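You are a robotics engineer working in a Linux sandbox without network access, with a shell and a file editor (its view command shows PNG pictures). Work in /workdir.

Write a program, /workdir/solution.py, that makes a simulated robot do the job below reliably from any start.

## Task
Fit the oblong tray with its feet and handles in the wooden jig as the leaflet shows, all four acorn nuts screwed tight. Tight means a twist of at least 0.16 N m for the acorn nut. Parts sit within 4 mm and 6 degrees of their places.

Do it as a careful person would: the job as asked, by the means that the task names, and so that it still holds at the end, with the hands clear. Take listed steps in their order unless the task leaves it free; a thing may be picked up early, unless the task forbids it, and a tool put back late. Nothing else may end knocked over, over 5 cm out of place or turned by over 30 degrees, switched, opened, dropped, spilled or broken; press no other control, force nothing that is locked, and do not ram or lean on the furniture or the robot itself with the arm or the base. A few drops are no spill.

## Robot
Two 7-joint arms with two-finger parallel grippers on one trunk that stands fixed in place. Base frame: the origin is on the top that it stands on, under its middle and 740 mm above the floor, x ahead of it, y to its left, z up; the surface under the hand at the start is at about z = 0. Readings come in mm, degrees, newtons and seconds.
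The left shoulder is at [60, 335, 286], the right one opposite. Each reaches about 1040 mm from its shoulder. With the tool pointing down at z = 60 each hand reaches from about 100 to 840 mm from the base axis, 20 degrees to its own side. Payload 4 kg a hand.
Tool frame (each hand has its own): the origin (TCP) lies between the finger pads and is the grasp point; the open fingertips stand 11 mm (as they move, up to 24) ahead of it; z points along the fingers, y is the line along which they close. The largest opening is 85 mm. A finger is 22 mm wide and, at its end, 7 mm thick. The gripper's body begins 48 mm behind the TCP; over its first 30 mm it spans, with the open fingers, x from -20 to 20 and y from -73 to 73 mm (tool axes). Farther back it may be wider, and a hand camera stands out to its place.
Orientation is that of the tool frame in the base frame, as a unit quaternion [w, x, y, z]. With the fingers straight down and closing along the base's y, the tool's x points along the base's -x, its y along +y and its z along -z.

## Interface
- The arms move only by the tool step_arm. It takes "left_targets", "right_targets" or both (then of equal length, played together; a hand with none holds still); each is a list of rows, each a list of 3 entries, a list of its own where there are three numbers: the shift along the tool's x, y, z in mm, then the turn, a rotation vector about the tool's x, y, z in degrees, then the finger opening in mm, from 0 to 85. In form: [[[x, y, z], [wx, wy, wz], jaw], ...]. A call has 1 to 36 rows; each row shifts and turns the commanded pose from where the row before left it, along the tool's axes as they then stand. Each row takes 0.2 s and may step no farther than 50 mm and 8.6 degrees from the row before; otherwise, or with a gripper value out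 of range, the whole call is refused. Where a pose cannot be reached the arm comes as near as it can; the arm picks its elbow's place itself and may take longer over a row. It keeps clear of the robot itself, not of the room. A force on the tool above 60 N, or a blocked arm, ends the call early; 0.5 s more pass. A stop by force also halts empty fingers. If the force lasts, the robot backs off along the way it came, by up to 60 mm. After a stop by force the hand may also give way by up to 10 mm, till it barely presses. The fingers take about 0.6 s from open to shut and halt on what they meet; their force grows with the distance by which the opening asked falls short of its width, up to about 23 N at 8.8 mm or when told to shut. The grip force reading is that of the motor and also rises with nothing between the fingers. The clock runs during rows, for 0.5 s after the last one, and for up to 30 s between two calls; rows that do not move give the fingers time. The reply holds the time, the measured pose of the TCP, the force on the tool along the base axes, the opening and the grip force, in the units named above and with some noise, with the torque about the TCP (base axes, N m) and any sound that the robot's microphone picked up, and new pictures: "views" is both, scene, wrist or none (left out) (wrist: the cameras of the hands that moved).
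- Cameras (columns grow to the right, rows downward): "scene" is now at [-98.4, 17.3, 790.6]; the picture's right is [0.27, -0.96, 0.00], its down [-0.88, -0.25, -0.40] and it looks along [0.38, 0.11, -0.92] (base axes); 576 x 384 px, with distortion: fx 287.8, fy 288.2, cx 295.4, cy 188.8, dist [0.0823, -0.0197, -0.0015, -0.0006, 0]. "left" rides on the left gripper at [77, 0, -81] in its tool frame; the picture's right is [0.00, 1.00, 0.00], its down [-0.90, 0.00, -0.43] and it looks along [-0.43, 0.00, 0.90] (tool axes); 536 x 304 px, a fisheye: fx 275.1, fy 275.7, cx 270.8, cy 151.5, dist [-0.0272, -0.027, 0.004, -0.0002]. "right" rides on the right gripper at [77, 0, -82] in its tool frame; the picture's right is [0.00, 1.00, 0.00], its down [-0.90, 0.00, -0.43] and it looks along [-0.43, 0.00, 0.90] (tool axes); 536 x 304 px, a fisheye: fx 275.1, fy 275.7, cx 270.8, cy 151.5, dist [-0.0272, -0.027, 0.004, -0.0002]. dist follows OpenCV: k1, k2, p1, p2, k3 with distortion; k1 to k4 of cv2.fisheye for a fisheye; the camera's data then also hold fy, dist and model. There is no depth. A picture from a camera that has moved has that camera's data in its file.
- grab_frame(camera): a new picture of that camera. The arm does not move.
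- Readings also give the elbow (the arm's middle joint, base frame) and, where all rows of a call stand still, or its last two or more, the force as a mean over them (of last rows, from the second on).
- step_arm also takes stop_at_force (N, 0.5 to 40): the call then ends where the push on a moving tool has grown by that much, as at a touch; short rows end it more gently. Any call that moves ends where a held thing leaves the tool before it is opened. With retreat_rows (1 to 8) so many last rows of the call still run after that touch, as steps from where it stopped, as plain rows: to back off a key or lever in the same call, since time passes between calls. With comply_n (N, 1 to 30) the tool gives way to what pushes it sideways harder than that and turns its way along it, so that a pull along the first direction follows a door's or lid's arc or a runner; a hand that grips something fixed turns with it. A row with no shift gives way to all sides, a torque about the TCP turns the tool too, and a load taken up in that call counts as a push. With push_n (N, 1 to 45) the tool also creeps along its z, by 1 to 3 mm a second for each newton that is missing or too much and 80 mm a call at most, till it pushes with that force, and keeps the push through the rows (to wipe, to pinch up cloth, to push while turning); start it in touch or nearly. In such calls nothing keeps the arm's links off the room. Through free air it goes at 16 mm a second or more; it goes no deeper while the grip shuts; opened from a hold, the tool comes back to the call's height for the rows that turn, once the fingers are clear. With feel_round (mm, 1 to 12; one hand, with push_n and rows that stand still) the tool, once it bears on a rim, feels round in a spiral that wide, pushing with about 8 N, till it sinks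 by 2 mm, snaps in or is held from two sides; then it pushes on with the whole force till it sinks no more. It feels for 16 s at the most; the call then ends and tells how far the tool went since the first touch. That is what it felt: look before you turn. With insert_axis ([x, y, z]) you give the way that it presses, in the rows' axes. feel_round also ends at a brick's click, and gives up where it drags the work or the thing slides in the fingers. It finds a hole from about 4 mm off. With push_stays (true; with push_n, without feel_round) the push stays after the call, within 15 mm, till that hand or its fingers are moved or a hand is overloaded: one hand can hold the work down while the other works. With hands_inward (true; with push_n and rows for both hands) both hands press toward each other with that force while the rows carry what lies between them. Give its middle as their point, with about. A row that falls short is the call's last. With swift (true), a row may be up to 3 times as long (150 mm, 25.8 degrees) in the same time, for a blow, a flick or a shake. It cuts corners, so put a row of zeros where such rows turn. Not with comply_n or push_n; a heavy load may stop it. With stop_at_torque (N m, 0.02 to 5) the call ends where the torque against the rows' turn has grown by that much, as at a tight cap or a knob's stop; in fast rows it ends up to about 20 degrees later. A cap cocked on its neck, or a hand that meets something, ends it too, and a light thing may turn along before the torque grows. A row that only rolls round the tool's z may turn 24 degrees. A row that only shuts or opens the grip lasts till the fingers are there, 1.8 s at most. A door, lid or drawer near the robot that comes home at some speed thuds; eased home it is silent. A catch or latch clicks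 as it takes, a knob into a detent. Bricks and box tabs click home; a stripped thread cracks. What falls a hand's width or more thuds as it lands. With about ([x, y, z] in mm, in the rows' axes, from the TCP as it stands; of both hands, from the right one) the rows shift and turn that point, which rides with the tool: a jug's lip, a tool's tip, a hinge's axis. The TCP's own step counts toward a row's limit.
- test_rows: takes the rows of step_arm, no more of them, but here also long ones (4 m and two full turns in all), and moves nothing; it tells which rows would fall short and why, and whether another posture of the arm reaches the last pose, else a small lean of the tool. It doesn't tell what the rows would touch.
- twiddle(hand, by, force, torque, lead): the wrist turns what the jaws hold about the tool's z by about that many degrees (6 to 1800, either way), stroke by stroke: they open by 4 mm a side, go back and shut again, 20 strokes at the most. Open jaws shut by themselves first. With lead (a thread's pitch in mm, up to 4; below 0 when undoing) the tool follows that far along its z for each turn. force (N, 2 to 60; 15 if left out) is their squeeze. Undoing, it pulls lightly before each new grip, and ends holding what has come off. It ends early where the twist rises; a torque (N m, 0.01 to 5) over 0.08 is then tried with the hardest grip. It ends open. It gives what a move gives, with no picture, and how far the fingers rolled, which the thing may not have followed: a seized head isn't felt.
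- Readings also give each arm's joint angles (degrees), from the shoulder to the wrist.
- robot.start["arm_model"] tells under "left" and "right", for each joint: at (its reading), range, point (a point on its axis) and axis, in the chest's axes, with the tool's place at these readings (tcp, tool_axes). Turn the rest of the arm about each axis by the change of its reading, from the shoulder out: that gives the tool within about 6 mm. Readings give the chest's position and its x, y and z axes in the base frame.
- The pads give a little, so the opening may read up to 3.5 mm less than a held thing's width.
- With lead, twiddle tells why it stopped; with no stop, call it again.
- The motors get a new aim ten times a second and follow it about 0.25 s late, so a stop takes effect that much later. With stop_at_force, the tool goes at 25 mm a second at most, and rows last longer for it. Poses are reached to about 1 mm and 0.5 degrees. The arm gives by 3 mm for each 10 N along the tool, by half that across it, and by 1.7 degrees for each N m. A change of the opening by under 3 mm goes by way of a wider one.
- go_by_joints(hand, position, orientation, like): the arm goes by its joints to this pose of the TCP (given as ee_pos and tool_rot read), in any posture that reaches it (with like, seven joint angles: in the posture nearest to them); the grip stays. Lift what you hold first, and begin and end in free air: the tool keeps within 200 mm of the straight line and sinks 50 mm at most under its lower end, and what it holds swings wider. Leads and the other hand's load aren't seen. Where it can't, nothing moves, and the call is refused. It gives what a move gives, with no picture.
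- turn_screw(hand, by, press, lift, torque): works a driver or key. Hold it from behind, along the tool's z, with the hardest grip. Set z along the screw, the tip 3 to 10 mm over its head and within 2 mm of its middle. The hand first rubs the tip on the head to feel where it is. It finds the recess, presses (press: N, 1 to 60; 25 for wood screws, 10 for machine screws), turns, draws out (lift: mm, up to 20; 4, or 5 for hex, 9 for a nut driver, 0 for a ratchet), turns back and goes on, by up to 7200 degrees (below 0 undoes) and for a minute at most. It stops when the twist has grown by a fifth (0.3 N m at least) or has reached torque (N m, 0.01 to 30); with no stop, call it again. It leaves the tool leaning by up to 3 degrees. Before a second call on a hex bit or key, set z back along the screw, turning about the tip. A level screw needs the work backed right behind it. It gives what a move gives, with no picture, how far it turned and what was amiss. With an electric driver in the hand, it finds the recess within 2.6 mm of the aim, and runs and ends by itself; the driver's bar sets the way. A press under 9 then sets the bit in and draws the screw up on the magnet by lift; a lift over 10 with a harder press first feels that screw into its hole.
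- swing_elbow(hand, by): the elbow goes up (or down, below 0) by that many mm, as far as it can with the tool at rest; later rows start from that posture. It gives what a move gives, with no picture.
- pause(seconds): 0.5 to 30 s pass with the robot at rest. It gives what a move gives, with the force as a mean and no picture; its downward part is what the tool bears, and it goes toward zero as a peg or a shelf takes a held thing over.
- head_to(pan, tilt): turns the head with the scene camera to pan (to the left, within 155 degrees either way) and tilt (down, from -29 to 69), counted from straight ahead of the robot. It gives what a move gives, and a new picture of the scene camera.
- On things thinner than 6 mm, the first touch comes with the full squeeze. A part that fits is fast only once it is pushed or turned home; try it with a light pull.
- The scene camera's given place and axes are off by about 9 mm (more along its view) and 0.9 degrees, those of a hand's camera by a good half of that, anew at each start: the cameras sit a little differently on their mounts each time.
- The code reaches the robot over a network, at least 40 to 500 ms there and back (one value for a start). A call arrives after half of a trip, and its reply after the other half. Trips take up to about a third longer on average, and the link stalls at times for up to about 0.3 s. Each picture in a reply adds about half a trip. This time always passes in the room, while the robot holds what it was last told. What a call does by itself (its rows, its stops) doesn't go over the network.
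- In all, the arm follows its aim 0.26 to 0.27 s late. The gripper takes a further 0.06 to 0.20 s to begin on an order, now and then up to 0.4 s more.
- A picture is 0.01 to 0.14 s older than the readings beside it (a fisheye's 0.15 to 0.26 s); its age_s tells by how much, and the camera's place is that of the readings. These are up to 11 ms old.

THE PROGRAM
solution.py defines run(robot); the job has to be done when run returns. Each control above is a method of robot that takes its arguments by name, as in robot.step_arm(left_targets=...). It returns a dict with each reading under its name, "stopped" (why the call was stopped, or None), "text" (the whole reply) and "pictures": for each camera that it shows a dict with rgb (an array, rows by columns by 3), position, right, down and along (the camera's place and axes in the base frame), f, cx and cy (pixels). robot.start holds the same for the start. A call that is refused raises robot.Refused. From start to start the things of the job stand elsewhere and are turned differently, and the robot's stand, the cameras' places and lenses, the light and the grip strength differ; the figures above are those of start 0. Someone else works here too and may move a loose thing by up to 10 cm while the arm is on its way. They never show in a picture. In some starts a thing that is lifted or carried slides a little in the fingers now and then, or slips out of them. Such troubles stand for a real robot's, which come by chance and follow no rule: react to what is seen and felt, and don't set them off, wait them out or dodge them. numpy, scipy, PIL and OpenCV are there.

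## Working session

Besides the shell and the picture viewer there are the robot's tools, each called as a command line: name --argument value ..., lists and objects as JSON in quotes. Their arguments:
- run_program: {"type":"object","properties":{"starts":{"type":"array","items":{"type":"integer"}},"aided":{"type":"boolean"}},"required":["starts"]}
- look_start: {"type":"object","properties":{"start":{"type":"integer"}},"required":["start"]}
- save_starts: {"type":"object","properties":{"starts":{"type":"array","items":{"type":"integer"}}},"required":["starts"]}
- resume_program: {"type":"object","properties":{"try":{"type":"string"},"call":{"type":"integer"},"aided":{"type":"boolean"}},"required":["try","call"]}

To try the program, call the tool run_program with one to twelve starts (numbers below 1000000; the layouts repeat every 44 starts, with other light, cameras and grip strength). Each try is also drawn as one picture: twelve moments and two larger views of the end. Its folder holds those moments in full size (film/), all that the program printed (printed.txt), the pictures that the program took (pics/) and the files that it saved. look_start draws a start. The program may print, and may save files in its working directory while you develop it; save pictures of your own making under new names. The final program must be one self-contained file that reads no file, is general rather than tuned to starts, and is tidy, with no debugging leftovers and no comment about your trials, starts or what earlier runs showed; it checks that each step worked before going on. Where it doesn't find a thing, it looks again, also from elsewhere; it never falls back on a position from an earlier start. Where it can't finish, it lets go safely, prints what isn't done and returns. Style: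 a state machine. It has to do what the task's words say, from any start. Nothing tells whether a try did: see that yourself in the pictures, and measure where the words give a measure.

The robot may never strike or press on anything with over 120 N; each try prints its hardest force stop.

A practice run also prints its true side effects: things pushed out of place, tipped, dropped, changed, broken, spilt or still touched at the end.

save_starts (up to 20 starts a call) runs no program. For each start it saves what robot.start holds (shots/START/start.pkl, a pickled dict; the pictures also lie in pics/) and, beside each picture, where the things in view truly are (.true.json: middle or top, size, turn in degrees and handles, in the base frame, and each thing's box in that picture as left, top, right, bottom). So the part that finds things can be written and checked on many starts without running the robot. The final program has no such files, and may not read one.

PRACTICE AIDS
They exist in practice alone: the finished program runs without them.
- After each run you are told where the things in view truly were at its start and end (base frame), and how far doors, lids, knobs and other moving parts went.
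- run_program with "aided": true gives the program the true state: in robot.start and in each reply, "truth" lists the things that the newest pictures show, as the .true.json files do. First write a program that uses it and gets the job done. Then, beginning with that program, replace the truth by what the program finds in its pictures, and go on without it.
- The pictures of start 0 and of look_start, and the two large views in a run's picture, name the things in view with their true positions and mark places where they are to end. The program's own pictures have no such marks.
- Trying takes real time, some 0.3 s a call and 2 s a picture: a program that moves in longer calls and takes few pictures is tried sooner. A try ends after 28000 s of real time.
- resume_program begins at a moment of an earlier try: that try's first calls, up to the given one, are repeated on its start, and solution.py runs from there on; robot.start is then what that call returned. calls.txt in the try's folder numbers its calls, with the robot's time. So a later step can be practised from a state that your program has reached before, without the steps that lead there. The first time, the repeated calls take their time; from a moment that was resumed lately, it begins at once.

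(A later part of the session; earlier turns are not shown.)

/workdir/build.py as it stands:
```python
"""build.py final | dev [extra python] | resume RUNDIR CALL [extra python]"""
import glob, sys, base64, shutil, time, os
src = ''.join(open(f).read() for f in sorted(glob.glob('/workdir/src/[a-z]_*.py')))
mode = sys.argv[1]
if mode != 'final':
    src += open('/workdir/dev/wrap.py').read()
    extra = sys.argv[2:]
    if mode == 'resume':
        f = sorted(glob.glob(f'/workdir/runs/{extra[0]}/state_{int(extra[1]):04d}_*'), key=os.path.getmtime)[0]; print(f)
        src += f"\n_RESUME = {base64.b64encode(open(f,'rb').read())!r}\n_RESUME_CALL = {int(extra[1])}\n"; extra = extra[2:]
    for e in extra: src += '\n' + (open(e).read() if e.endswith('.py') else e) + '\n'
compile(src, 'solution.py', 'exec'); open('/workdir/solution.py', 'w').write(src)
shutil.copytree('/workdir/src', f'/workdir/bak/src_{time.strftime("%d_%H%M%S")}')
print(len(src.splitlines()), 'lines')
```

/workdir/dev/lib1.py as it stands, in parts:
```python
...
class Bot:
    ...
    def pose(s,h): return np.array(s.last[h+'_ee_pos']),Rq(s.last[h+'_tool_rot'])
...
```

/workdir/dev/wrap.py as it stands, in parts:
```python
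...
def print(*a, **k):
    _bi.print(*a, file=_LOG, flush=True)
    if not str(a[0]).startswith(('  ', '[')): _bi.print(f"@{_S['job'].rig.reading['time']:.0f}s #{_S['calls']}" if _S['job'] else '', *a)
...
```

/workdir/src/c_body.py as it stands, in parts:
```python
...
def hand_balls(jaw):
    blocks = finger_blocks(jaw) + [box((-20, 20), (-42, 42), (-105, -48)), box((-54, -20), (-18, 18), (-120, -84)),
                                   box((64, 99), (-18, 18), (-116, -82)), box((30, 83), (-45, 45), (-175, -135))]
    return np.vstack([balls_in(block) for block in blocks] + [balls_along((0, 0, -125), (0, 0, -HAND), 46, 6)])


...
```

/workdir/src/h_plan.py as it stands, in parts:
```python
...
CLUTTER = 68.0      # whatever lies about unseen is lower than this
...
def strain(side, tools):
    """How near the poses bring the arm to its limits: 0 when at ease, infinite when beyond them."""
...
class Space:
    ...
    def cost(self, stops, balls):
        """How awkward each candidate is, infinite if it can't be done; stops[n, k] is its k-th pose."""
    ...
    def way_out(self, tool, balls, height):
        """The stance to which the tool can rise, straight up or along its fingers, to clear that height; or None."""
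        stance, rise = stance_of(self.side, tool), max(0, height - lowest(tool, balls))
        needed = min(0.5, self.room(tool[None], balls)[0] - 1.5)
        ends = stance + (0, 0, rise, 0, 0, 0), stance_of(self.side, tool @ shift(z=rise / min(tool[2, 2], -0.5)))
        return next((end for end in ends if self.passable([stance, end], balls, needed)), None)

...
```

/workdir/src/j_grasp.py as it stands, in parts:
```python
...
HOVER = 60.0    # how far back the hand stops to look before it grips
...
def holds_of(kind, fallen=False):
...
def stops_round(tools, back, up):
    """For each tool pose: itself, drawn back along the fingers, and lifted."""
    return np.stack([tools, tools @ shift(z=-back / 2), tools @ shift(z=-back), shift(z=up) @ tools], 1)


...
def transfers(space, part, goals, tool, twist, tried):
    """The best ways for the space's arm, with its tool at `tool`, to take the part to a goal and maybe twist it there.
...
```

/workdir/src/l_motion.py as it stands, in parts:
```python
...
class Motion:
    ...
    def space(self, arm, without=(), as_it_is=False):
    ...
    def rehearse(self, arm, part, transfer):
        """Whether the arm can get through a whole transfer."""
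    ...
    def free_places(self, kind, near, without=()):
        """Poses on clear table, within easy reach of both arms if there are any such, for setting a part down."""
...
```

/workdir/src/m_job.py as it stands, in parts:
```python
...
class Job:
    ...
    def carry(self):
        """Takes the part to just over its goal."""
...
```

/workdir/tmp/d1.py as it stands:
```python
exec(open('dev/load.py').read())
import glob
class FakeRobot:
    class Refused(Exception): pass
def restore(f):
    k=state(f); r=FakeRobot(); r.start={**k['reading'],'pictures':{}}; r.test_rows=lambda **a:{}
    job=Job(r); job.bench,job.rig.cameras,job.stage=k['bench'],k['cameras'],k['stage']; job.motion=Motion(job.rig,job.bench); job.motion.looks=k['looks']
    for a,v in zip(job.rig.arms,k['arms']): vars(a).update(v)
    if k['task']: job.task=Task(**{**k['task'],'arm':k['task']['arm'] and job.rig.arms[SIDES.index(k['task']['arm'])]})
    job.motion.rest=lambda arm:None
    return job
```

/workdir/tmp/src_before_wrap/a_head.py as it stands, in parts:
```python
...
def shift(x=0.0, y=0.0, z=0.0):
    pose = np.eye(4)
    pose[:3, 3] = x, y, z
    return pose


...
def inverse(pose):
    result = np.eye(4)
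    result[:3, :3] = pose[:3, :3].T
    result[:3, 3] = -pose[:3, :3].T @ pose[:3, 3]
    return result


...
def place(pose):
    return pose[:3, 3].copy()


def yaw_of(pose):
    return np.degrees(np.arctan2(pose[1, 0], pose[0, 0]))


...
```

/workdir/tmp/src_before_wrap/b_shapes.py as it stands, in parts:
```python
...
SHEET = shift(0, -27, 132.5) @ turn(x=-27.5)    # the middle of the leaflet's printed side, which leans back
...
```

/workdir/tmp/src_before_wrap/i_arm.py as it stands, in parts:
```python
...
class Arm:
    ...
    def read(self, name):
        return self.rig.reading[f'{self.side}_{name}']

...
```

```bash
cd /workdir && sed -n 1,330p src/m_job.py
```

```text
# ---------------------------------------------------------------- the job

HEAD_POSES = ((0, 62), (-35, 58), (35, 58), (0, 45), (-75, 60), (75, 60))
CATCH = {'foot': 7.0, 'tray': 15.5, 'handle': 12.5, 'nut': 2.5}     # how high over its seat a part can catch
PLAY = {'foot': 2.0, 'tray': 3.5, 'handle': 10.5, 'nut': 1.3}        # how high over its seat it still counts as in
SLIDE = 8.0         # how far a part may have slid down in the fingers
NUT_HEIGHT = 29.0
TWISTS = (0.24, 0.21, 0.19)     # N m; a weak grip may slide at the higher ones
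MOST_TRIES = 12     # at one part or slot
MOST_MISHAPS = 45
MOST_STEPS = 1200
PATIENCE = 5000     # seconds
BAD_NUMBERS = (ArithmeticError, LookupError, ValueError, cv2.error)     # what a useless picture can lead to


@dataclass
class Task:
    """A part on its way to a slot or, with no slot, to a free place on the table."""
    part: Thing
    slot: Slot = None
    transfer: Transfer = None
    arm: Arm = None
    misses: int = 0
    stroke: Stroke = None
    turned: float = 0.0


class Job:
    """The state machine: each state is a method that returns the next one, or None at the end."""

    def __init__(self, robot):
        self.rig = Rig(robot)
        self.bench = self.motion = self.task = self.scene = None
        self.stage = 'foot'     # the kind of part whose step has been begun
        self.upset = False      # whether something may have disturbed the assembly
        self.hunt, self.studied = None, []
        self.mishaps = 0

    def run(self):
        state, deadline = self.survey, self.rig.reading['time'] + PATIENCE
        for _ in range(MOST_STEPS):
            if not state or self.rig.reading['time'] > deadline or self.mishaps > MOST_MISHAPS:
                break
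            try:
                state = state()
            except (Mishap, *BAD_NUMBERS) as mishap:
                print(mishap)
                self.mishaps += 1
                state = self.recover
        self.finish()

    # ---- getting to know the bench

    def survey(self):
        """Finds the table, the jig, the leaflet and the wall with the head camera."""
        for arm in self.rig.arms:
            arm.unwind()
        for pan, tilt in HEAD_POSES:
            self.rig.call('head_to', pan=pan, tilt=tilt)
            self.scene = self.rig.look('scene')
            top = find_table(self.scene)
            jig = search(self.scene, 'jig', (top > 70) & cells_near(vec(450, 0), 550))
            leaflet = jig and jig.match > 0.4 and self.find_leaflet(top, jig.pose)
            if leaflet:
                self.bench = Bench(top, jig.pose, leaflet.pose, find_wall(self.scene, jig.pose, leaflet.pose), doubt=25)
                self.motion = Motion(self.rig, self.bench)
                return self.measure_jig
        raise Mishap('the jig and the leaflet are not to be seen')

    def find_leaflet(self, top, jig):
        return search(self.scene, 'leaflet', (top > 40) & cells_near(place(jig), 600) & ~cells_near(place(jig), 170))

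    def measure_jig(self):
        """Looks at both ends of the jig from all round, which gives its place and how each camera sits."""
        bench, views = self.bench, []
        for arm in self.rig.arms:
            self.motion.looks.clear()
            for number, spin in enumerate((45, 135, 225, 315)):
                for end in (STUD_X, -STUD_X)[::(-1) ** number]:
                    target = carry(bench.jig, (end, 0, JIG_TOP))
                    yaw = stance_of(arm.side, shift(*target) @ DOWN)[0] + OUTWARD[arm.side] * spin
                    with suppress(NoWay):
                        views.append(self.motion.visit(target, (235, 290), [arm], (yaw, yaw - 25, yaw + 25)))
        nearer = search(views[0], 'jig', cells_near(place(bench.jig), 80)) if views else None
        bench.jig, matches = calibrate(nearer.pose if nearer else bench.jig, views + [self.scene])
        for name in SIDES:
            if sum(match > 0.6 for view, match in zip(views, matches) if view.camera is self.rig.cameras[name]) < 3:
                raise Mishap(f'the {name} camera has not got the measure of the jig')
        bench.top, bench.slots, bench.doubt = find_table(self.scene), slots_of(bench.jig), 0
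        leaflet = self.find_leaflet(bench.top, bench.jig)
        rough = leaflet.pose if leaflet else bench.leaflet
        bench.leaflet = fit('leaflet', rough, views, FLAT, (22, 14, 8, 5, 3, 2)).pose
        bench.wall = find_wall(self.scene, bench.jig, bench.leaflet)
        self.overlook(self.scene)
        for view in views:
            self.notice(view)
        return self.choose

    def overlook(self, view):
        """Takes hints of where the tray and the small parts are from the head camera."""
        bench = self.bench
        if 'tray' in bench.missing():
            hidden = behind_leaflet(bench.leaflet, place(view.lens.pose), np.dstack([FLOOR_PLAN, 0 * bench.top]))
            tray = search(view, 'tray', (bench.top > 70) & ~hidden)
            if tray:
                bench.loose = bench.small_parts() + [Thing('tray', tray.pose)]
        notice(view, bench, lambda point: True)

    def notice(self, view):
        notice(view, self.bench, lambda point: view.sharpness(point) > 0.65)

    # ---- accounting for the parts

    def hints(self):
        """The hints that are worth a closer look."""
        least = 0 if self.bench.missing() else WELL_SEEN
        return [part for part in self.bench.loose if not part.sure and part.quality >= least
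                and sum(np.linalg.norm((part.centre - point)[:2]) < 30 for point in self.studied) < 3]

    def take_stock(self):
        """Follows up the hints and, while a part is missing, looks further afield."""
        hints, missing = self.hints(), self.bench.missing()
        if hints:
            best = max(hints, key=lambda hint: (hint.kind == 'tray', hint.quality + 0.3 * (hint.kind in missing)))
            self.task = Task(best)
            return self.study
        if not missing:
            return self.choose
        self.hunt = self.hunt or self.look_further()
        for _ in self.hunt:
            return self.take_stock
        print(f'not to be found: a {" and a ".join(sorted(missing))}')
        return None

    def look_further(self):
        """Yields after each look: from the head, then from the hands all over the table; then it doubts every part."""
        points = FLOOR_PLAN[::20, ::20].reshape(-1, 2)
        reach = np.min([np.linalg.norm(points - shoulder[:2], axis=1) for shoulder in SHOULDER.values()], 0)
        points = points[(plan_value(self.bench.top, points) > 0) & (reach < 900)]
        for _ in range(2):
            for arm in self.rig.arms:
                self.motion.rest(arm)
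            for pan, tilt in HEAD_POSES:
                self.rig.call('head_to', pan=pan, tilt=tilt)
                self.overlook(self.rig.look('scene'))
            yield
            for point in sorted(points, key=lambda point: np.linalg.norm(point - place(self.bench.jig)[:2])):
                with suppress(NoWay):
                    self.notice(self.motion.visit(vec(*point, 0), (300, 360)))
                    yield
            for part in self.bench.loose:
                part.sure = False
            self.studied = []
            yield

    def study(self):
        """Looks at a hint from several sides, until it is plain what lies there and how."""
        bench, hint = self.bench, self.task.part
        point, views, found = hint.centre, [], None
        self.studied.append(point)
        with suppress(NoWay):
            while len(views) < 3 and not (found and found.kind != 'nut'):
                views.append(self.motion.visit(point, (290, 350, 420) if hint.kind == 'tray' else (220, 270, 340)))
                if bench.untouched and hint.kind != 'tray':
                    self.notice(views[-1])
                    if hint.sure or hint not in bench.loose:
                        return self.take_stock
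                if len(views) > 1:
                    found = self.make_out(views, hint)
        bench.loose.remove(hint)
        if found:
            hint.kind, hint.pose, hint.quality, hint.sure = found.kind, found.pose, 1.0, True
            self.admit(hint)
        for view in views:
            self.notice(view)
        return self.take_stock

    def make_out(self, views, hint):
        """What the views show at a hint, or None; a nut may have fallen onto a stud, where the handle half hides it."""
        if hint.kind == 'tray':
            return examine_tray(views, hint.pose)
        for slot in self.bench.slots:
            if self.stage == slot.kind == 'nut' and not slot.filled and apart(slot.pose, hint.pose) < 60:
                if sum(self.shows(view, slot) for view in views) > 1:
                    return Thing('nut', slot.entry)
        return examine(views, self.bench, hint.centre)

    def admit(self, part):
        """Enters a part that has been made out: in its slot if it has come to rest right there, else as a loose one."""
        for slot in self.bench.slots:
            if not slot.filled and slot.holds(part) and slot.kind == self.bench.next_slot().kind:
                slot.filled = True
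                return
        self.bench.loose.append(part)

    # ---- deciding what comes next

    def choose(self):
        """Clears away what has gone astray, then picks the next slot in the leaflet's order and a part for it."""
        bench, slot = self.bench, self.bench.next_slot()
        if bench.missing() or self.hints():
            return self.take_stock
        bench.loose, self.hunt = [part for part in bench.loose if part.sure], None
        covered = any(part.kind == 'tray' and part.astray for part in bench.loose)
        if not covered and (self.upset or (slot and slot.kind) != self.stage):
            return self.inspect
        if not slot or slot.tries >= MOST_TRIES:
            return None
        for part in sorted(bench.loose, key=lambda part: part.kind != 'tray'):
            if (part.astray or self.in_the_way(part)) and part.tries < MOST_TRIES and self.take_on(part, None):
                self.upset = part.astray
                return self.approach
        if slot.filled:
            self.task = Task(None, slot)
            return self.reach_nut
        parts = sorted((part for part in bench.loose if part.kind == slot.kind and part.tries < MOST_TRIES),
                       key=lambda part: apart(part.pose, slot.pose) + 150 * part.tries - 1000 * part.set_aside)
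        for goal, part in itertools.product((slot, None), parts):
            if self.take_on(part, goal):
                return self.approach
        slot.tries += 2
        for part in parts:
            part.sure = False
        raise Mishap(f'no hand can pick up a {slot.kind}')

    def in_the_way(self, part):
        """Whether the tray is due, and would hit or cover a small part."""
        ends = carry(part.pose, [(0, -20, 0), (0, 20, 0)]) if part.kind == 'handle' else part.centre
        return (self.stage == 'tray' and part.kind != 'tray' and not part.set_aside
                and np.min(tray_radius(self.bench.jig, ends, 45)) < 1)

    def take_on(self, part, slot):
        """Plans a part's way to a slot, or with no slot to a free place; returns whether there is one."""
        if not slot:
            places = self.motion.free_places(part.kind, part.centre, [part])
            transfer = self.motion.plan(part, places)
            if not transfer and part.fallen:
                transfer = self.motion.plan(part, places @ as_it_lies(part.kind, part.pose))
        elif part.kind == 'tray' or not part.astray:
            most_skew = np.inf if part.set_aside or part.kind == 'tray' else 1
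            transfer = self.motion.plan(part, equivalents(part.kind, slot.entry), part.kind == 'nut', most_skew)
        else:
            return False
        if transfer:
            self.task = Task(part, slot, transfer, self.rig.arms[SIDES.index(transfer.side)])
        return bool(transfer)

    # ---- picking up

    def approach(self):
        """Brings the open hand near the part and looks whether it is still where it was seen."""
        task, part = self.task, self.task.part
        part.tries += 1
        pick = part.pose @ task.transfer.grasp
        self.motion.go(task.arm, pick @ shift(z=-HOVER), holds_of(part.kind, part.fallen).opening)
        pose = relocate(self.rig.look(task.arm.side), part)
        if pose is not None:
            (distance, angle), part.pose = gap(part.pose, pose), pose
            return self.grasp if distance < 5 and angle < 8 else self.choose
        if part.tries % 3 == 0:     # it has been made out here again and again, so this view is a poor one
            return self.grasp
        part.sure, part.quality, self.studied = False, 0.5, []
        self.motion.tried.append(pick)
        return self.choose

    def grasp(self):
        """Closes the fingers on the part, notes how it sits in them, and lifts it."""
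        arm, part = self.task.arm, self.task.part
        holds, tool = holds_of(part.kind, part.fallen), part.pose @ self.task.transfer.grasp
        part.sure, part.quality, self.bench.untouched, self.studied = False, 0.5, False, []
        self.motion.tried.append(tool)
        arm.move(tool @ shift(z=-42))
        arm.move(tool @ shift(z=-12), 4, stop_at_force=4)
        arm.glide(tool, 2, stop_at_force=4)
        if gap(arm.tool, tool)[0] > 3.5:
            raise Mishap(f'the fingers have met something beside the {part.kind}')
        if part.kind == 'tray' and part.tries % 3 and relocate(self.rig.look(arm.side), part) is None:
            raise Mishap('the tray is not where it was')
        arm.grip(0)
        if not max(1.2, holds.width - 3 - 4 * part.fallen) < arm.width < holds.width + 3.5 + 4 * part.fallen:
            raise Mishap(f'the fingers have missed the {part.kind}')
        arm.load = Load(part.kind, inverse(arm.tool) @ self.gripped(arm, part), arm.width)
        self.bench.loose.remove(part)
        arm.move(shift(z=12) @ arm.aim, 4)
        return self.carry

    def gripped(self, arm, part):
        """The pose of a part that the fingers have just closed on."""
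        if part.kind == 'tray':
            return part.pose
        centred = shift(*-arm.tool[:3, 1] * carry(inverse(arm.tool), part.centre)[1]) @ part.pose
        found = fit(part.kind, part.pose, [self.rig.look(arm.side)], (3, 3, 0, 0, 0, 6), (7, 4, 3, 2, 1.5))
        if found.match < 0.25 and part.tries % 3 and not part.astray:
            raise Mishap(f'the {part.kind} is not where it was')
        return found.pose if found.match > 0.6 else centred

    # ---- putting in

    def carry(self):
        """Takes the part to just over its goal."""
        task, arm = self.task, self.task.arm
        kind, goal = arm.load.kind, task.transfer.goal
        self.motion.go(arm, shift(z=CATCH[kind] + 16 if task.slot else 25) @ goal @ inverse(arm.load.pose))
        if not task.slot:
            return self.set_down
        if task.misses and kind in ('foot', 'nut'):
            self.check_hold(arm)
        return self.line_up_tray if kind == 'tray' else self.seat

    def check_hold(self, arm):
        """Looks at the foot or nut in the fingers, in which it may have slid down."""
        view, pose = self.rig.look(arm.side), arm.tool @ arm.load.pose
        level = turn(z=yaw_of(arm.tool @ turn(z=90)) - 90)
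        found = max((fit(arm.load.kind, shift(z=-drop) @ pose, [view], (1, 0.4, 5, 0.5, 2, 4), axes=level)
                     for drop in (0, 3, 6, 9, 12)), key=lambda found: found.snug)
        if found.match > 0.65:
            arm.load.pose = inverse(arm.tool) @ found.pose

    def line_up_tray(self):
        """Measures the tray's holes with the free hand's camera and brings them over the studs."""
        arm, goal = self.task.arm, self.task.transfer.goal
        viewer, view = self.rig.other(arm), None
        for height, needed in zip((32, 24, 22, 22, 22, 22, 22, 22), np.linspace(0.7, 0.35, 8)):
            view = self.rig.look(viewer.side) if view else self.motion.visit(carry(goal, (0, 0, 32)), (240, 290, 340))
            held = arm.tool @ arm.load.pose
            outline = fit('tray', held, [view], (6, 6, 6, 4, 4, 3), (16, 10, 6, 4, 3, 2, 1.5), axes=goal)
            holes = fit('holes', outline.pose, [view], (2, 2, 1.5, 0.6, 0.6, 1), (4, 3, 2, 1.5, 1.5), axes=goal)
            if holes.match * holes.seen < needed:
```

```bash
cd /workdir && sed -n 330,570p src/m_job.py
```

```text
            if holes.match * holes.seen < needed:
                view = None
                continue
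            change = gap(holes.pose, held)
            arm.load.pose = inverse(arm.tool) @ holes.pose
            arm.move(shift(z=height) @ goal @ inverse(arm.load.pose), 4)
            if height < 30 and change[0] < 1.2 and change[1] < 0.8:
                return self.seat
        raise Mishap("the tray's holes can't be lined up")

    def seat(self):
        """Lowers the part into its slot, feeling round where it catches."""
        task, arm = self.task, self.task.arm
        kind, goal = arm.load.kind, task.transfer.goal
        tool = goal @ inverse(arm.load.pose)

        def lower():
            height = (arm.tool @ arm.load.pose)[2, 3] - goal[2, 3]
            arm.glide(shift(z=-height - 3) @ arm.aim, 0.7, stop_at_force=2.5)
            return (arm.tool @ arm.load.pose)[2, 3] - goal[2, 3]

        for height in (9, 5.5, 3) if kind != 'tray' else (3,):
            if arm.glide(shift(z=CATCH[kind] + height) @ tool, 3, stop_at_force=3):
                break
        first = height = lower()
        for radius in (1.2, 2.2, None):
            if -2.2 < height <= PLAY[kind] or 0 < height < first - 0.75 * CATCH[kind] and kind != 'nut':
                return self.release
            if radius and 0 < height < CATCH[kind] + SLIDE:
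                self.feel_round(arm, shift(z=height) @ goal, radius)
                height = lower()
        task.slot.tries += 1
        task.misses += 1
        arm.move(shift(z=CATCH[kind] + 16 - height) @ arm.aim, 2)
        if task.misses > 1:
            raise Mishap(f'the {task.slot.name} does not go in')
        return self.carry

    def feel_round(self, arm, centre, radius):
        """Presses the held part down lightly and moves it round in a widening spiral, with a little waggle."""
        waggle = 2.5 * (1 + self.task.misses) if arm.load.kind == 'foot' else 0.4
        poses = [shift(*radius * min(1, n / 16) * vec(np.cos(n * np.pi / 4), np.sin(n * np.pi / 4)))
                 @ centre @ turn(z=waggle * np.sin(n * np.pi / 6)) @ inverse(arm.load.pose) for n in range(1, 25)]
        downward = (-arm.aim[2, :3]).round(4).tolist()
        arm.play(poses + [centre @ inverse(arm.load.pose)] * 3, push_n=3, insert_axis=downward)

    def unload(self, arm):
        """Enters the part that leaves the fingers as a hint, until it has been seen again."""
        part = self.task.part
        part.pose, arm.load = arm.tool @ arm.load.pose, None
        self.bench.loose.append(part)

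    def let_go(self, arm, opening):
        self.unload(arm)
        arm.grip(opening)
        arm.move(arm.aim @ shift(z=-40), 6)

    def release(self):
        """Lets go of a part that is in, and looks whether it stays there; a nut is felt for as it is screwed down."""
        arm, slot = self.task.arm, self.task.slot
        if slot.kind == 'nut':
            pivot, angles = arm.tool @ arm.load.pose, np.linspace(0, FIRST_TURN, 7)[1:]
            arm.play([shift(z=-angle / 360) @ turned_about(pivot, angle) @ arm.aim for angle in angles])
        self.let_go(arm, holds_of(slot.kind).release)
        slot.filled = True
        self.bench.loose.remove(self.task.part)
        if slot.kind != 'nut':
            self.confirm(slot, self.rig.look(arm.side))
        return self.choose

    def set_down(self):
        """Lowers the part until it touches the table and lets go of it, to be picked up afresh."""
        task, arm = self.task, self.task.arm
        tool = task.transfer.goal @ inverse(arm.load.pose)
        arm.glide(shift(z=10) @ tool, 3, stop_at_force=2.5) or arm.glide(shift(z=-12) @ tool, 1.2, stop_at_force=2.5)
        if arm.tool[2, 3] - tool[2, 3] > 16 and task.misses < 4:
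            task.misses += 1
            self.bench.loose.append(Thing('nut', task.transfer.goal))
            raise Mishap(f'something is under the {arm.load.kind}')
        task.part.set_aside = True
        self.let_go(arm, min(OPEN, arm.width + 14))
        return self.choose

    # ---- checking

    def shows(self, view, slot):
        """Whether the view shows the part in its slot."""
        found = fit(slot.kind, slot.entry, [view], (2, 2, 0, 0, 0, 2), (5, 3, 2, 1.5))
        distance, angle = gap(found.pose, slot.entry)
        return found.match > 0.45 and found.seen > 0.3 and distance < (2.8 if slot.kind == 'foot' else 4) and angle < 5

    def confirm(self, slot, view):
        """Makes sure that the part is in its slot, by that view or by up to three more from other sides."""
        target, distances = carry(slot.pose, middle(slot.kind)), (290, 350) if slot.kind == 'tray' else (200, 250, 300)
        with suppress(NoWay):
            if self.shows(view, slot) or any(self.shows(self.motion.visit(target, distances), slot) for _ in range(3)):
                return
        self.vacate(slot)

    def vacate(self, slot):
        """Gives up a part that isn't in its slot after all; it is then looked for round there."""
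        slot.filled = False
        slot.tries += 1
        self.bench.loose.append(Thing(slot.kind, slot.pose, 0.5))
        raise Mishap(f'the {slot.name} has not stayed in its place')

    def inspect(self):
        """Looks over the uppermost parts of the assembly before the next step covers them, or after an upset."""
        filled, due = [slot for slot in self.bench.slots if slot.filled], self.bench.next_slot()
        if filled and filled[-1].kind != 'nut':
            view = self.motion.visit(carry(self.bench.jig, (0, 0, 40)), (270, 320, 380))
            for slot in filled:
                if slot.kind == filled[-1].kind:
                    self.confirm(slot, view)
            self.notice(view)
        self.stage, self.upset = due and due.kind, False
        return self.choose

    # ---- screwing

    def reach_nut(self):
        """Brings a hand's open fingers down round the nut that is to be screwed."""
        task, slot = self.task, self.task.slot
        slot.tries += 1
        options = [(stroke.cost + 0.6 * arm.resting, arm, stroke) for arm in self.rig.arms
                   for stroke in strokes(self.motion.space(arm, [slot]), slot.pose, arm.aim)]
        for _, arm, stroke in sorted(options, key=lambda option: option[0])[:8]:
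            with suppress(NoWay):
                self.motion.go(arm, stroke.at(stroke.first) @ shift(z=-40), STROKE_OPENING + 3)
                if self.motion.allows(arm, [stroke.at(roll) for roll in np.linspace(stroke.first, stroke.last, 9)]):
                    task.arm, task.stroke = arm, stroke
                    for back, step in ((26, 6), (12, 3), (0, 2)):
                        arm.move(stroke.at(stroke.first) @ shift(z=-back), step, stop_at_force=4)
                    return self.run_down
        raise Mishap(f'no hand can turn the {slot.name}')

    def run_down(self):
        """Turns the nut in short strokes beside the handle until it resists."""
        task, arm, stroke = self.task, self.task.arm, self.task.stroke
        while task.turned < 1.6 * THREAD * 360:
            poses, jaws = [], []
            for roll in (stroke.roll_of(arm.aim), stroke.last, stroke.last):
                back, onward = stroke.rows(roll, stroke.first), stroke.rows(stroke.first, stroke.last)
                poses += back + onward
                jaws += [STROKE_OPENING] * len(back) + [0] * len(onward)
            if arm.play(poses, jaws, stop_at_torque=0.12):
                return self.tighten
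            task.turned += 3 * (stroke.last - stroke.first)
            if abs(arm.width - holds_of('nut').width) > 3:
                self.vacate(task.slot)
        return self.tighten

    def tighten(self):
        """Twists the nut with the hardest grip until the wrist feels that it is tight."""
        task, arm, stroke = self.task, self.task.arm, self.task.stroke
        roll = float(np.clip(-12, stroke.first, stroke.last - 24))
        for _ in range(3):
            arm.grip(STROKE_OPENING)
            arm.play(stroke.rows(stroke.roll_of(arm.aim), roll))
            twist = TWISTS[min(task.misses, len(TWISTS) - 1)]
            reply = self.rig.call('twiddle', hand=arm.side, by=24, force=60, torque=twist, lead=1)
            arm.resume()
            arm.jaw = arm.width
            if 'rose to the torque' in (reply['stopped'] or ''):
                return self.gauge
        task.misses += 1
        if task.misses > 5:
            raise Mishap(f'the {task.slot.name} does not get tight')
        return self.run_down

    def gauge(self):
        """Touches the tight nut's top, to make sure that it has come all the way down."""
        arm, slot, stroke = self.task.arm, self.task.slot, self.task.stroke
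        tool = stroke.at(stroke.roll_of(arm.aim))
        arm.move(tool @ shift(z=-40), 6)
        arm.grip(0)
        touched = arm.glide(tool @ shift(z=-15), 1.5, stop_at_force=2.5)
        top = carry(inverse(slot.pose), carry(arm.tool, (0, 0, TIP)))[2]
        slot.tight = bool(touched) and top < NUT_HEIGHT + THREAD / 2
        arm.move(tool @ shift(z=-50), 6)
        if not slot.tight:
            raise Mishap(f'the {slot.name} binds before it is down')
        return self.choose

    # ---- when something has gone wrong

    def recover(self):
        """Frees the hands: a part that is still held is set down, one that has fallen is looked for."""
        if not self.bench or not self.bench.slots:
            return self.survey
        self.upset, self.hunt, self.studied = True, None, []
        for arm in self.rig.arms:
            if arm.load and not arm.holding:
                self.unload(arm)
                part = self.task.part
                part.pose = upright(*part.centre[:2], 0, yaw_of(part.pose))
                part.pose[2, 3] = self.bench.level(part.centre) if part.kind != 'tray' else 0
            if not arm.load and arm.tool[2, 3] < 110:
                arm.grip(max(arm.jaw, min(OPEN, arm.width + 11)))
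                arm.glide(arm.aim @ shift(z=-40), 5)
        return self.put_away if any(arm.load for arm in self.rig.arms) else self.choose

    def put_away(self):
        """Takes the held part to a free place on the table, upright if that can be done."""
        task, arm = self.task, self.task.arm
        places = self.motion.free_places(arm.load.kind, place(arm.tool))
        for goals in (places, places @ as_it_lies(arm.load.kind, arm.tool @ arm.load.pose)) if len(places) else ():
            tools = goals @ inverse(arm.load.pose)
            costs = place_costs(self.motion.space(arm), tools, round(arm.width + 14)) + swing(tools, arm.aim)
            for index in np.argsort(costs)[:min(12, np.count_nonzero(np.isfinite(costs)))]:
                with suppress(NoWay):
                    self.motion.go(arm, shift(z=25) @ tools[index])
                    task.slot, task.transfer.goal = None, goals[index]
                    return self.carry
        print(f'there is no free place for the {arm.load.kind}')
        self.lay_down(arm)
        return self.choose

    def lay_down(self, arm):
        """Lowers the held part onto whatever is under it and lets go."""
        arm.glide(shift(z=-arm.aim[2, 3]) @ arm.aim, 3, stop_at_force=3)
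        self.let_go(arm, min(OPEN, arm.width + 12))

    def finish(self):
        """Lets go of anything still held, takes the hands clear and tells what isn't done."""
        for arm in self.rig.arms:
            with suppress(Mishap):
                if arm.load:
                    self.lay_down(arm)
            with suppress(Mishap):
                if self.motion:
                    self.motion.rest(arm)
        slots = self.bench.slots if self.bench else []
        undone = [slot.name for slot in slots if not slot.done] if slots else ['everything']
        print('not done: ' + ', '.join(undone) if undone else 'the tray is fitted and its four nuts are tight')


def run(robot):
    Job(robot).run()
```

```bash
cd /workdir && cat src/a_head.py src/b_shapes.py src/c_body.py; ls runs/032_start29 | head -50; tail -30 runs/032_start29/log.txt | cut -c1-250
```

```text
"""Fits the footed tray together in its jig: four feet, the tray, two handles, four acorn nuts.

Lengths are in mm and angles in degrees.  A pose is a 4 x 4 matrix in the base frame.
"""
import itertools
from collections import Counter
from contextlib import suppress
from dataclasses import dataclass, field
from functools import cached_property, lru_cache

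import cv2
import numpy as np
from scipy.spatial.distance import cdist
from scipy.spatial.transform import Rotation


# ---------------------------------------------------------------- poses

def vec(*values):
    return np.array(values, float)


def shift(x=0.0, y=0.0, z=0.0):
    pose = np.eye(4)
    pose[:3, 3] = x, y, z
    return pose


def turn(x=0.0, y=0.0, z=0.0):
    """A turn about the origin, given as a rotation vector."""
    pose = np.eye(4)
    pose[:3, :3] = cv2.Rodrigues(np.radians(vec(x, y, z)))[0]
    return pose


def upright(x, y, z=0.0, yaw=0.0):
    return shift(x, y, z) @ turn(z=yaw)


def inverse(pose):
    result = np.eye(4)
    result[:3, :3] = pose[:3, :3].T
    result[:3, 3] = -pose[:3, :3].T @ pose[:3, 3]
    return result


def carry(pose, points):
    """The points of a pose's own frame, in the frame that the pose is given in."""
    return np.asarray(points, float) @ pose[:3, :3].T + pose[:3, 3]


def nudged(pose, twist):
    """The pose, shifted by twist[:3] and turned about its own origin by twist[3:], on the outer axes."""
    result = turn(*twist[3:]) @ pose
    result[:3, 3] = pose[:3, 3] + twist[:3]
    return result


def twist_between(start, end):
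    """The twist that nudges one pose into the other."""
    rotation = Rotation.from_matrix(end[:3, :3] @ start[:3, :3].T)
    return np.r_[end[:3, 3] - start[:3, 3], rotation.as_rotvec(degrees=True)]


def gap(one, other):
    """How far apart two poses are: distance and angle."""
    twist = twist_between(one, other)
    return np.linalg.norm(twist[:3]), np.linalg.norm(twist[3:])


def place(pose):
    return pose[:3, 3].copy()


def yaw_of(pose):
    return np.degrees(np.arctan2(pose[1, 0], pose[0, 0]))


def tilt_of(pose):
    return np.degrees(np.arccos(np.clip(pose[2, 2], -1, 1)))


def apart(one, other):
    """The level distance between two poses."""
    return np.linalg.norm(one[:2, 3] - other[:2, 3])


def unit(vectors):
    return vectors / (np.linalg.norm(vectors, axis=-1, keepdims=True) + 1e-12)


# ---------------------------------------------------------------- the things of the job

def lathe(profile, count=24):
    """Points on a solid of revolution about z, from its (radius, height) profile."""
    angles = np.linspace(0, 2 * np.pi, count, endpoint=False)
    return np.array([(r * np.cos(a), r * np.sin(a), z) for r, z in profile for a in angles])


def box(xs, ys, zs):
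    return np.array(list(itertools.product(xs, ys, zs)), float)


def oval(half_length, half_width, z, count=96):
    """The tray's outline, a superellipse."""
    angles = np.linspace(0, 2 * np.pi, count, endpoint=False)
    cos, sin = np.cos(angles), np.sin(angles)
    radius = (cos ** 4 + sin ** 4) ** -0.25
    return np.c_[half_length * radius * cos, half_width * radius * sin, np.full(count, float(z))]


def rod(start, end, radius):
    ball = lathe([(radius * np.cos(a), radius * np.sin(a)) for a in np.radians([-70, -35, 0, 35, 70])], 10)
    return np.vstack([ball + start, ball + end])


SHEET = shift(0, -27, 132.5) @ turn(x=-27.5)    # the middle of the leaflet's printed side, which leans back
SHEET_HALF = vec(210, 149.4)


def sheet_points(xs, heights):
    return carry(SHEET, box(xs, (0,), (vec(*heights) / SHEET[2, 3] - 1) * SHEET_HALF[1]))


JIG_HALF = (135.0, 80.0)
JIG_TOP = 18.0
JIG_EDGE = 16.4     # where the bevelled edges show
POCKET_HALF = 12.0
POCKET_FLOOR = 11.0
STUD_X, STUD_Y = 102.0, 52.0
STUDS = [(i * STUD_X, j * STUD_Y) for i in (1, -1) for j in (1, -1)]

# Each shape is a list of convex pieces, with the origin in the middle of its underside.
SHAPES = {
    'foot': [box((-10.9, 10.9), (-10.9, 10.9), (0, 7.3)),
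             lathe([(8, 7), (11.2, 10.5), (11.4, 19), (9.6, 22.5), (6.5, 24.5)]),
             lathe([(6.5, 25), (11.1, 29), (11.1, 31)]),
             lathe([(2.55, 31), (2.55, 46), (1.7, 47)], 12)],
    'nut': [lathe([(9.3, 0), (11.8, 6.1), (11.5, 16.6), (9.5, 21.2), (6.8, 25.1), (1.5, 29)])],
    'handle': [np.vstack([lathe([(10, 0), (10, 3)]) + (0, side * STUD_Y, 0) for side in (1, -1)]),
               lathe([(5.8, -10), (5.8, 10)])[:, [0, 2, 1]] + (0, 0, 44.5)]
              + [rod((0, side * y0, z0), (0, side * y1, z1), radius)
                 for side in (1, -1)
                 for y0, z0, y1, z1, radius in ((17, 3, 17, 5, 5), (17, 5, 21, 32, 3), (21, 32, 17, 42, 3.5),
                                                (17, 42, 10, 44.5, 4))],
    'tray': [np.vstack([oval(149.1, 99.6, 23.2), oval(136, 87, 0)])],
    'holes': [box((-STUD_X, STUD_X), (-STUD_Y, STUD_Y), (1.5,))],
    'leaflet': [np.vstack([sheet_points((-210, 210), (0, 265)), box((-210, 210), (96,), (0,))])],
    'jig': [box((-JIG_HALF[0], JIG_HALF[0]), (-JIG_HALF[1], JIG_HALF[1]), (0, JIG_TOP))],
}


@lru_cache(maxsize=None)
def middle(kind):
    points = np.vstack(SHAPES[kind])
    return (points.min(0) + points.max(0)) / 2


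def underside(kind, pose):
    """The height of a thing's lowest point."""
    return carry(pose, np.vstack(SHAPES[kind]))[:, 2].min()


# ---------------------------------------------------------------- the robot's body

SIDES = ('left', 'right')
OUTWARD = {'left': 1, 'right': -1}
SHOULDER = {side: vec(60, 330 * OUTWARD[side], 286) for side in SIDES}
UPPER_ARM, FOREARM, HAND = 420.8, 314.3, 309.6
SPAN = (256.0, 725.0)                       # from the shoulder to the wrist
JOINT_LOW = vec(-170, -120, -1, 2, -165, 14, -168)
JOINT_HIGH = vec(170, 120, 1, 144, 165, 115, 168)
DOWN = np.diag([-1.0, 1.0, -1.0, 1.0])      # the tool, pointing down and closing along y
OPEN = 85.0


def wrapped(angle, period=360.0):
    return (angle + period / 2) % period - period / 2


def wrist_of(tools):
    return tools[..., :3, 3] - HAND * tools[..., :3, 2]


def posture(side, tools):
    """Joint angles and elbow's place for tool poses, with the elbow at its highest."""
    reach = wrist_of(tools) - SHOULDER[side]
    bearing = np.arctan2(reach[..., 1], reach[..., 0])
    cosine = (np.sum(reach ** 2, -1) - UPPER_ARM ** 2 - FOREARM ** 2) / (2 * UPPER_ARM * FOREARM)
    bend = np.arccos(np.clip(cosine, -1, 1))
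    lean = (np.arctan2(np.hypot(reach[..., 0], reach[..., 1]), reach[..., 2])
            - np.arctan2(FOREARM * np.sin(bend), UPPER_ARM + FOREARM * np.cos(bend)))

    def heading(slope):
        return np.stack([np.sin(slope) * np.cos(bearing), np.sin(slope) * np.sin(bearing), np.cos(slope)], -1)

    forearm, under = heading(lean + bend), heading(lean + bend + np.pi / 2)
    wrist = np.stack([under, np.cross(forearm, under), forearm], -2) @ tools[..., :3, :3]
    sign = OUTWARD[side]
    joints = np.stack([-sign * bearing, lean, 0 * lean, bend,
                       sign * np.arctan2(wrist[..., 1, 2], wrist[..., 0, 2]),
                       np.arccos(np.clip(wrist[..., 2, 2], -1, 1)),
                       np.pi + sign * np.arctan2(wrist[..., 2, 1], -wrist[..., 2, 0])], -1)
    return wrapped(np.degrees(joints)), SHOULDER[side] + UPPER_ARM * heading(lean)


def forward(side, joints):
    """For joint angles: the tool's pose, the elbow's place, and the tool's twist for a degree of each joint."""
    sign = OUTWARD[side]
    own_axes = np.array([(0, 0, -sign), *[(0, 1, 0), (0, 0, sign)] * 3])
    pose, points, axes = shift(*SHOULDER[side]), [], []
    angles = joints - vec(0, 0, 0, 0, 0, 0, 180)
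    for axis, angle, length in zip(own_axes, angles, (0, 0, UPPER_ARM, 0, FOREARM, 0, HAND)):
        points.append(place(pose))
        axes.append(pose[:3, :3] @ axis)
        pose = pose @ turn(*axis * angle) @ shift(z=length)
    return pose, points[3], np.c_[np.radians(np.cross(axes, place(pose) - points)), axes].T


def trace(side, joints, tools):
    """The elbow's places along a way and the joints at its end; the robot turns its joints as little as it can."""
    elbows = []
    for tool in np.repeat(tools, 2, 0):
        pose, elbow, slopes = forward(side, joints)
        joints = joints + slopes.T @ np.linalg.solve(slopes @ slopes.T + 0.002 * np.eye(6), twist_between(pose, tool))
        elbows.append(elbow)
    return np.array(elbows[1::2]), joints


def finger_blocks(jaw):
    """Both fingers as blocks in the tool frame; the tips move forward as they close."""
    half = jaw / 2
    joint = np.sqrt(57.5 ** 2 - (half - 5.7) ** 2) - 77.5
    finger = [((-11, 11), (half, half + 7), (joint + 25, joint + 44.5)),
              ((-11, 11), (half, half + 12), (joint + 5, joint + 25)),
              ((-14, 14), (half, half + 31), (joint - 17, joint + 5)),
              ((-18, 18), (half + 8, max(half + 31, 60)), (-80, joint - 15))]
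    return [box(xs, sign * vec(*ys), zs) for xs, ys, zs in finger for sign in (1, -1)]


def balls_in(points):
    """Balls (x, y, z, radius) that fill the bounding box of the points."""
    low, high = points.min(0), points.max(0)
    radius = max(np.min(high - low) / 2, 3.0)
    rows = [np.linspace(a + radius, b - radius, int(np.ceil((b - a) / (2 * radius) - 0.1))) if b - a > 2.2 * radius
            else [(a + b) / 2] for a, b in zip(low, high)]
    return np.array([(*centre, 1.12 * radius) for centre in itertools.product(*rows)])


def balls_along(start, end, radius, count):
    steps = np.linspace(0, 1, count)[:, None]
    centres = np.asarray(start)[..., None, :] * (1 - steps) + np.asarray(end)[..., None, :] * steps
    return np.concatenate([centres, np.full(centres.shape[:-1] + (1,), float(radius))], -1)


def carry_balls(poses, balls):
    centres = balls[:, :3] @ np.swapaxes(poses[..., :3, :3], -1, -2) + poses[..., None, :3, 3]
    return np.concatenate([centres, np.broadcast_to(balls[:, 3:], centres.shape[:-1] + (1,))], -1)


@lru_cache(maxsize=None)
def hand_balls(jaw):
    blocks = finger_blocks(jaw) + [box((-20, 20), (-42, 42), (-105, -48)), box((-54, -20), (-18, 18), (-120, -84)),
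                                   box((64, 99), (-18, 18), (-116, -82)), box((30, 83), (-45, 45), (-175, -135))]
    return np.vstack([balls_in(block) for block in blocks] + [balls_along((0, 0, -125), (0, 0, -HAND), 46, 6)])


def link_balls(side, elbow, wrist):
    return np.concatenate([balls_along(SHOULDER[side], elbow, 64, 9), balls_along(elbow, wrist, 48, 8)], -2)


TRUNK = np.vstack([balls_along((-30, 0, 115), (-95, 0, 600), 28, 14), balls_along((-55, 0, 100), (48, 0, 100), 34, 4),
                   balls_along((0, 0, 20), (0, 0, 50), 56, 2)]
                  + [balls_along(SHOULDER[side] * (1, 1, 0), SHOULDER[side], 54, 8) for side in SIDES]
                  + [np.r_[SHOULDER[side], 82] for side in SIDES])
calls.txt
film
film.png
log.txt
look_000.pkl
look_001.pkl
look_002.pkl
look_003.pkl
look_004.pkl
look_005.pkl
look_006.pkl
look_007.pkl
look_008.pkl
look_009.pkl
look_010.pkl
look_011.pkl
look_012.pkl
look_013.pkl
look_014.pkl
look_015.pkl
look_016.pkl
look_017.pkl
look_018.pkl
look_019.pkl
look_020.pkl
look_021.pkl
look_022.pkl
look_023.pkl
look_024.pkl
look_025.pkl
look_026.pkl
look_027.pkl
look_028.pkl
look_029.pkl
look_030.pkl
look_031.pkl
look_032.pkl
look_033.pkl
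look_034.pkl
look_035.pkl
look_036.pkl
look_037.pkl
look_038.pkl
look_039.pkl
look_040.pkl
look_041.pkl
look_042.pkl
look_043.pkl
look_044.pkl
look_045.pkl
no hand can pick up a foot
[554s #361 cpu35] recover
[554s #361 cpu35] choose
[554s #361 cpu35] take_stock
[554s #361 cpu35] study
      swing {'hand': 'right', 'by': 31.95251229305893} now off 35.0
      fit at_rest L68 foot (743.5 -109.1 0.0 y34.3 t0.0) m0.79 s1.00 d[ 0.   0.1  0.   0.   0.  -1.3] err[-0.5 -1.1 -0.5 y-0.7 T0 z0]
      examine L[68, 69] at [ 743. -109.   24.] -> foot (743.5 -109.1 0.0 y34.3 t0.0) q0.79 err[-0.5 -1.1 -0.5 y-0.7 T0 z0]
      spot L68 
      spot L69 
[570s #370 cpu36] take_stock
      stock handle (374.4 -107.0 0.0 y94.3 t0.0) q0.72 sure
      stock nut (543.0 167.4 0.0 y-0.1 t0.0) q0.90 sure
      stock tray (889.0 81.9 0.0 y116.2 t0.0) q1.00 sure
      stock handle (245.2 -89.2 0.0 y39.6 t0.0) q0.68 sure
      stock nut (276.9 6.1 0.0 y1.9 t0.0) q1.19 sure
      stock nut (277.4 129.8 0.0 y3.2 t0.0) q1.06 sure
      stock nut (190.0 179.5 0.0 y-0.7 t0.0) q1.19 sure
      stock foot (743.5 -109.1 0.0 y34.3 t0.0) q1.00 sure
[570s #370 cpu36] choose
[570s #370 cpu36] inspect
      fit shows L70 foot (497.5 -34.0 11.0 y-179.5 t0.0) m0.92 s1.00 d[-0.  -1.   0.   0.   0.   0.5] err[-0.5 -2.0 -0.5 y0.5 T0 z11]
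      fit shows L70 foot (497.9 70.8 11.0 y-179.6 t0.0) m0.87 s1.00 d[ 0.4 -0.2  0.   0.   0.   0.3] err[-0.1 -1.2 -0.5 y0.4 T0 z11]
      fit shows L70 foot (701.5 -32.9 11.0 y-180.0 t0.0) m0.00 s0.06 d[0. 0. 0. 0. 0. 0.] err[-0.5 -0.9 -0.5 y-2.0 T0 z11]
      swing {'hand': 'right', 'by': 15.46387599579657} now off 40.0
      fit shows L71 foot (701.8 -33.4 11.0 y-179.4 t0.0) m0.76 s1.00 d[ 0.2 -0.4  0.   0.   0.   0.6] err[-0.2 -1.4 -0.5 y-1.4 T0 z11]
      spot L70 
[580s #379 cpu36] choose
not done: foot 4, tray, handle 1, handle 2, nut 1, nut 2, nut 3, nut 4
END 585s calls 381 looks 72 cpu 37 mishaps 8
```

```bash
cd /workdir && python3 build.py dev "PATIENCE = 2600" && cat > tmp/d5.py <<'E'
exec(open('tmp/d1.py').read())
job=restore('runs/032_start29/state_0288_choose.pkl')
b=job.bench
print('leaflet',place(b.leaflet),yaw_of(b.leaflet),'jig',place(b.jig),yaw_of(b.jig))
part=[p for p in b.loose if p.kind=='foot'][0]
print(place(part.pose), carry(inverse(b.leaflet),part.centre), carry(inverse(b.leaflet@SHEET),part.centre))
for arm in job.rig.arms:
    sp=job.motion.space(arm,[part]); h=holds_of('foot'); picks=part.pose@h.tools
    st=stops_round(picks,HOVER,15)
    s=strain(sp.side,st).max(1); print(arm.side,'reach ok',np.isfinite(s).sum(),'of',len(s))
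    c=sp.cost(st,hand_balls(h.opening)); print(' cost ok',np.isfinite(c).sum())
    ok=np.isfinite(s)
    room=sp.room(st[ok].reshape(-1,4,4),hand_balls(h.opening),True).reshape(-1,4)
    o=np.argsort(-room.min(1))[:8]
    for i in o:
        t=picks[ok][i]; print('  ',room[i].round(1),t[:3,2].round(2),t[:3,0].round(2))
    ways=transfers(sp,part,job.motion.free_places('foot',part.centre,[part]),arm.aim,False,[])
    print(' transfers',len(ways))
    for w in ways[:10]:
        pick=part.pose@w.grasp
        print('    ',round(w.cost,2),pick[:3,2].round(2),pick[:3,0].round(2), sp.way_out(pick@shift(z=-HOVER),hand_balls(38),CLUTTER) is not None, job.motion.rehearse(arm,part,w) if hasattr(arm,'manages') else '')
E
python3 tmp/d5.py
```

```text
2476 lines
leaflet [ 724.08 -225.46    0.  ] -177.4240501494314 jig [599.51  19.     0.  ] -179.96302638052606
[ 743.48 -108.99    0.  ] [ -24.62 -115.49   23.5 ] [ -24.62  -28.16 -137.54]
left reach ok 46 of 408
 cost ok 0
   [-1.3 11.6 14.4  5.6] [ 0.1  -0.76 -0.64] [ 0.08 -0.64  0.77]
   [-1.4 24.3 27.7  5.5] [ 0.08 -0.64 -0.77] [-0.1   0.76 -0.64]
   [-1.4 24.3 27.7  5.5] [ 0.08 -0.64 -0.77] [ 0.1  -0.76  0.64]
   [-2.  23.3 40.2  5. ] [ 0.06 -0.5  -0.87] [ 0.11 -0.86  0.5 ]
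   [-2.  23.3 40.2  5. ] [ 0.06 -0.5  -0.87] [-0.11  0.86 -0.5 ]
   [-2.9 11.6 14.4  5.6] [ 0.1  -0.76 -0.64] [-0.08  0.64 -0.77]
   [-3.9 20.8 34.5  1. ] [ 0.24 -0.59 -0.77] [ 0.29 -0.71  0.64]
   [-3.9 18.  42.5  0.4] [ 0.19 -0.46 -0.87] [ 0.33 -0.8   0.5 ]
 transfers 0
right reach ok 160 of 408
 cost ok 0
   [-0.3  8.8 17.9  6.6] [ 0.02  0.17 -0.98] [0.13 0.98 0.17]
   [-0.9  8.2 17.2  6.1] [-0.02  0.17 -0.98] [-0.13  0.98  0.17]
   [-2.7  6.7 16.2  4.2] [ 0.07  0.16 -0.98] [0.38 0.91 0.17]
   [-3.9  6.1 22.7 -3.6] [ 0.14 -0.11 -0.98] [ 0.78 -0.6   0.17]
   [-3.9 10.9 14.7 -3.9] [ 0.61 -0.47 -0.64] [ 0.51 -0.39  0.77]
   [-3.9 10.1 27.5 -0.4] [ 0.11 -0.14 -0.98] [ 0.6  -0.78  0.17]
   [-3.9 13.  35.9 -3. ] [ 0.3  -0.4  -0.87] [ 0.53 -0.69  0.5 ]
   [-3.9 15.3 32.5 -2.4] [ 0.39 -0.51 -0.77] [ 0.47 -0.61  0.64]
 transfers 0
```

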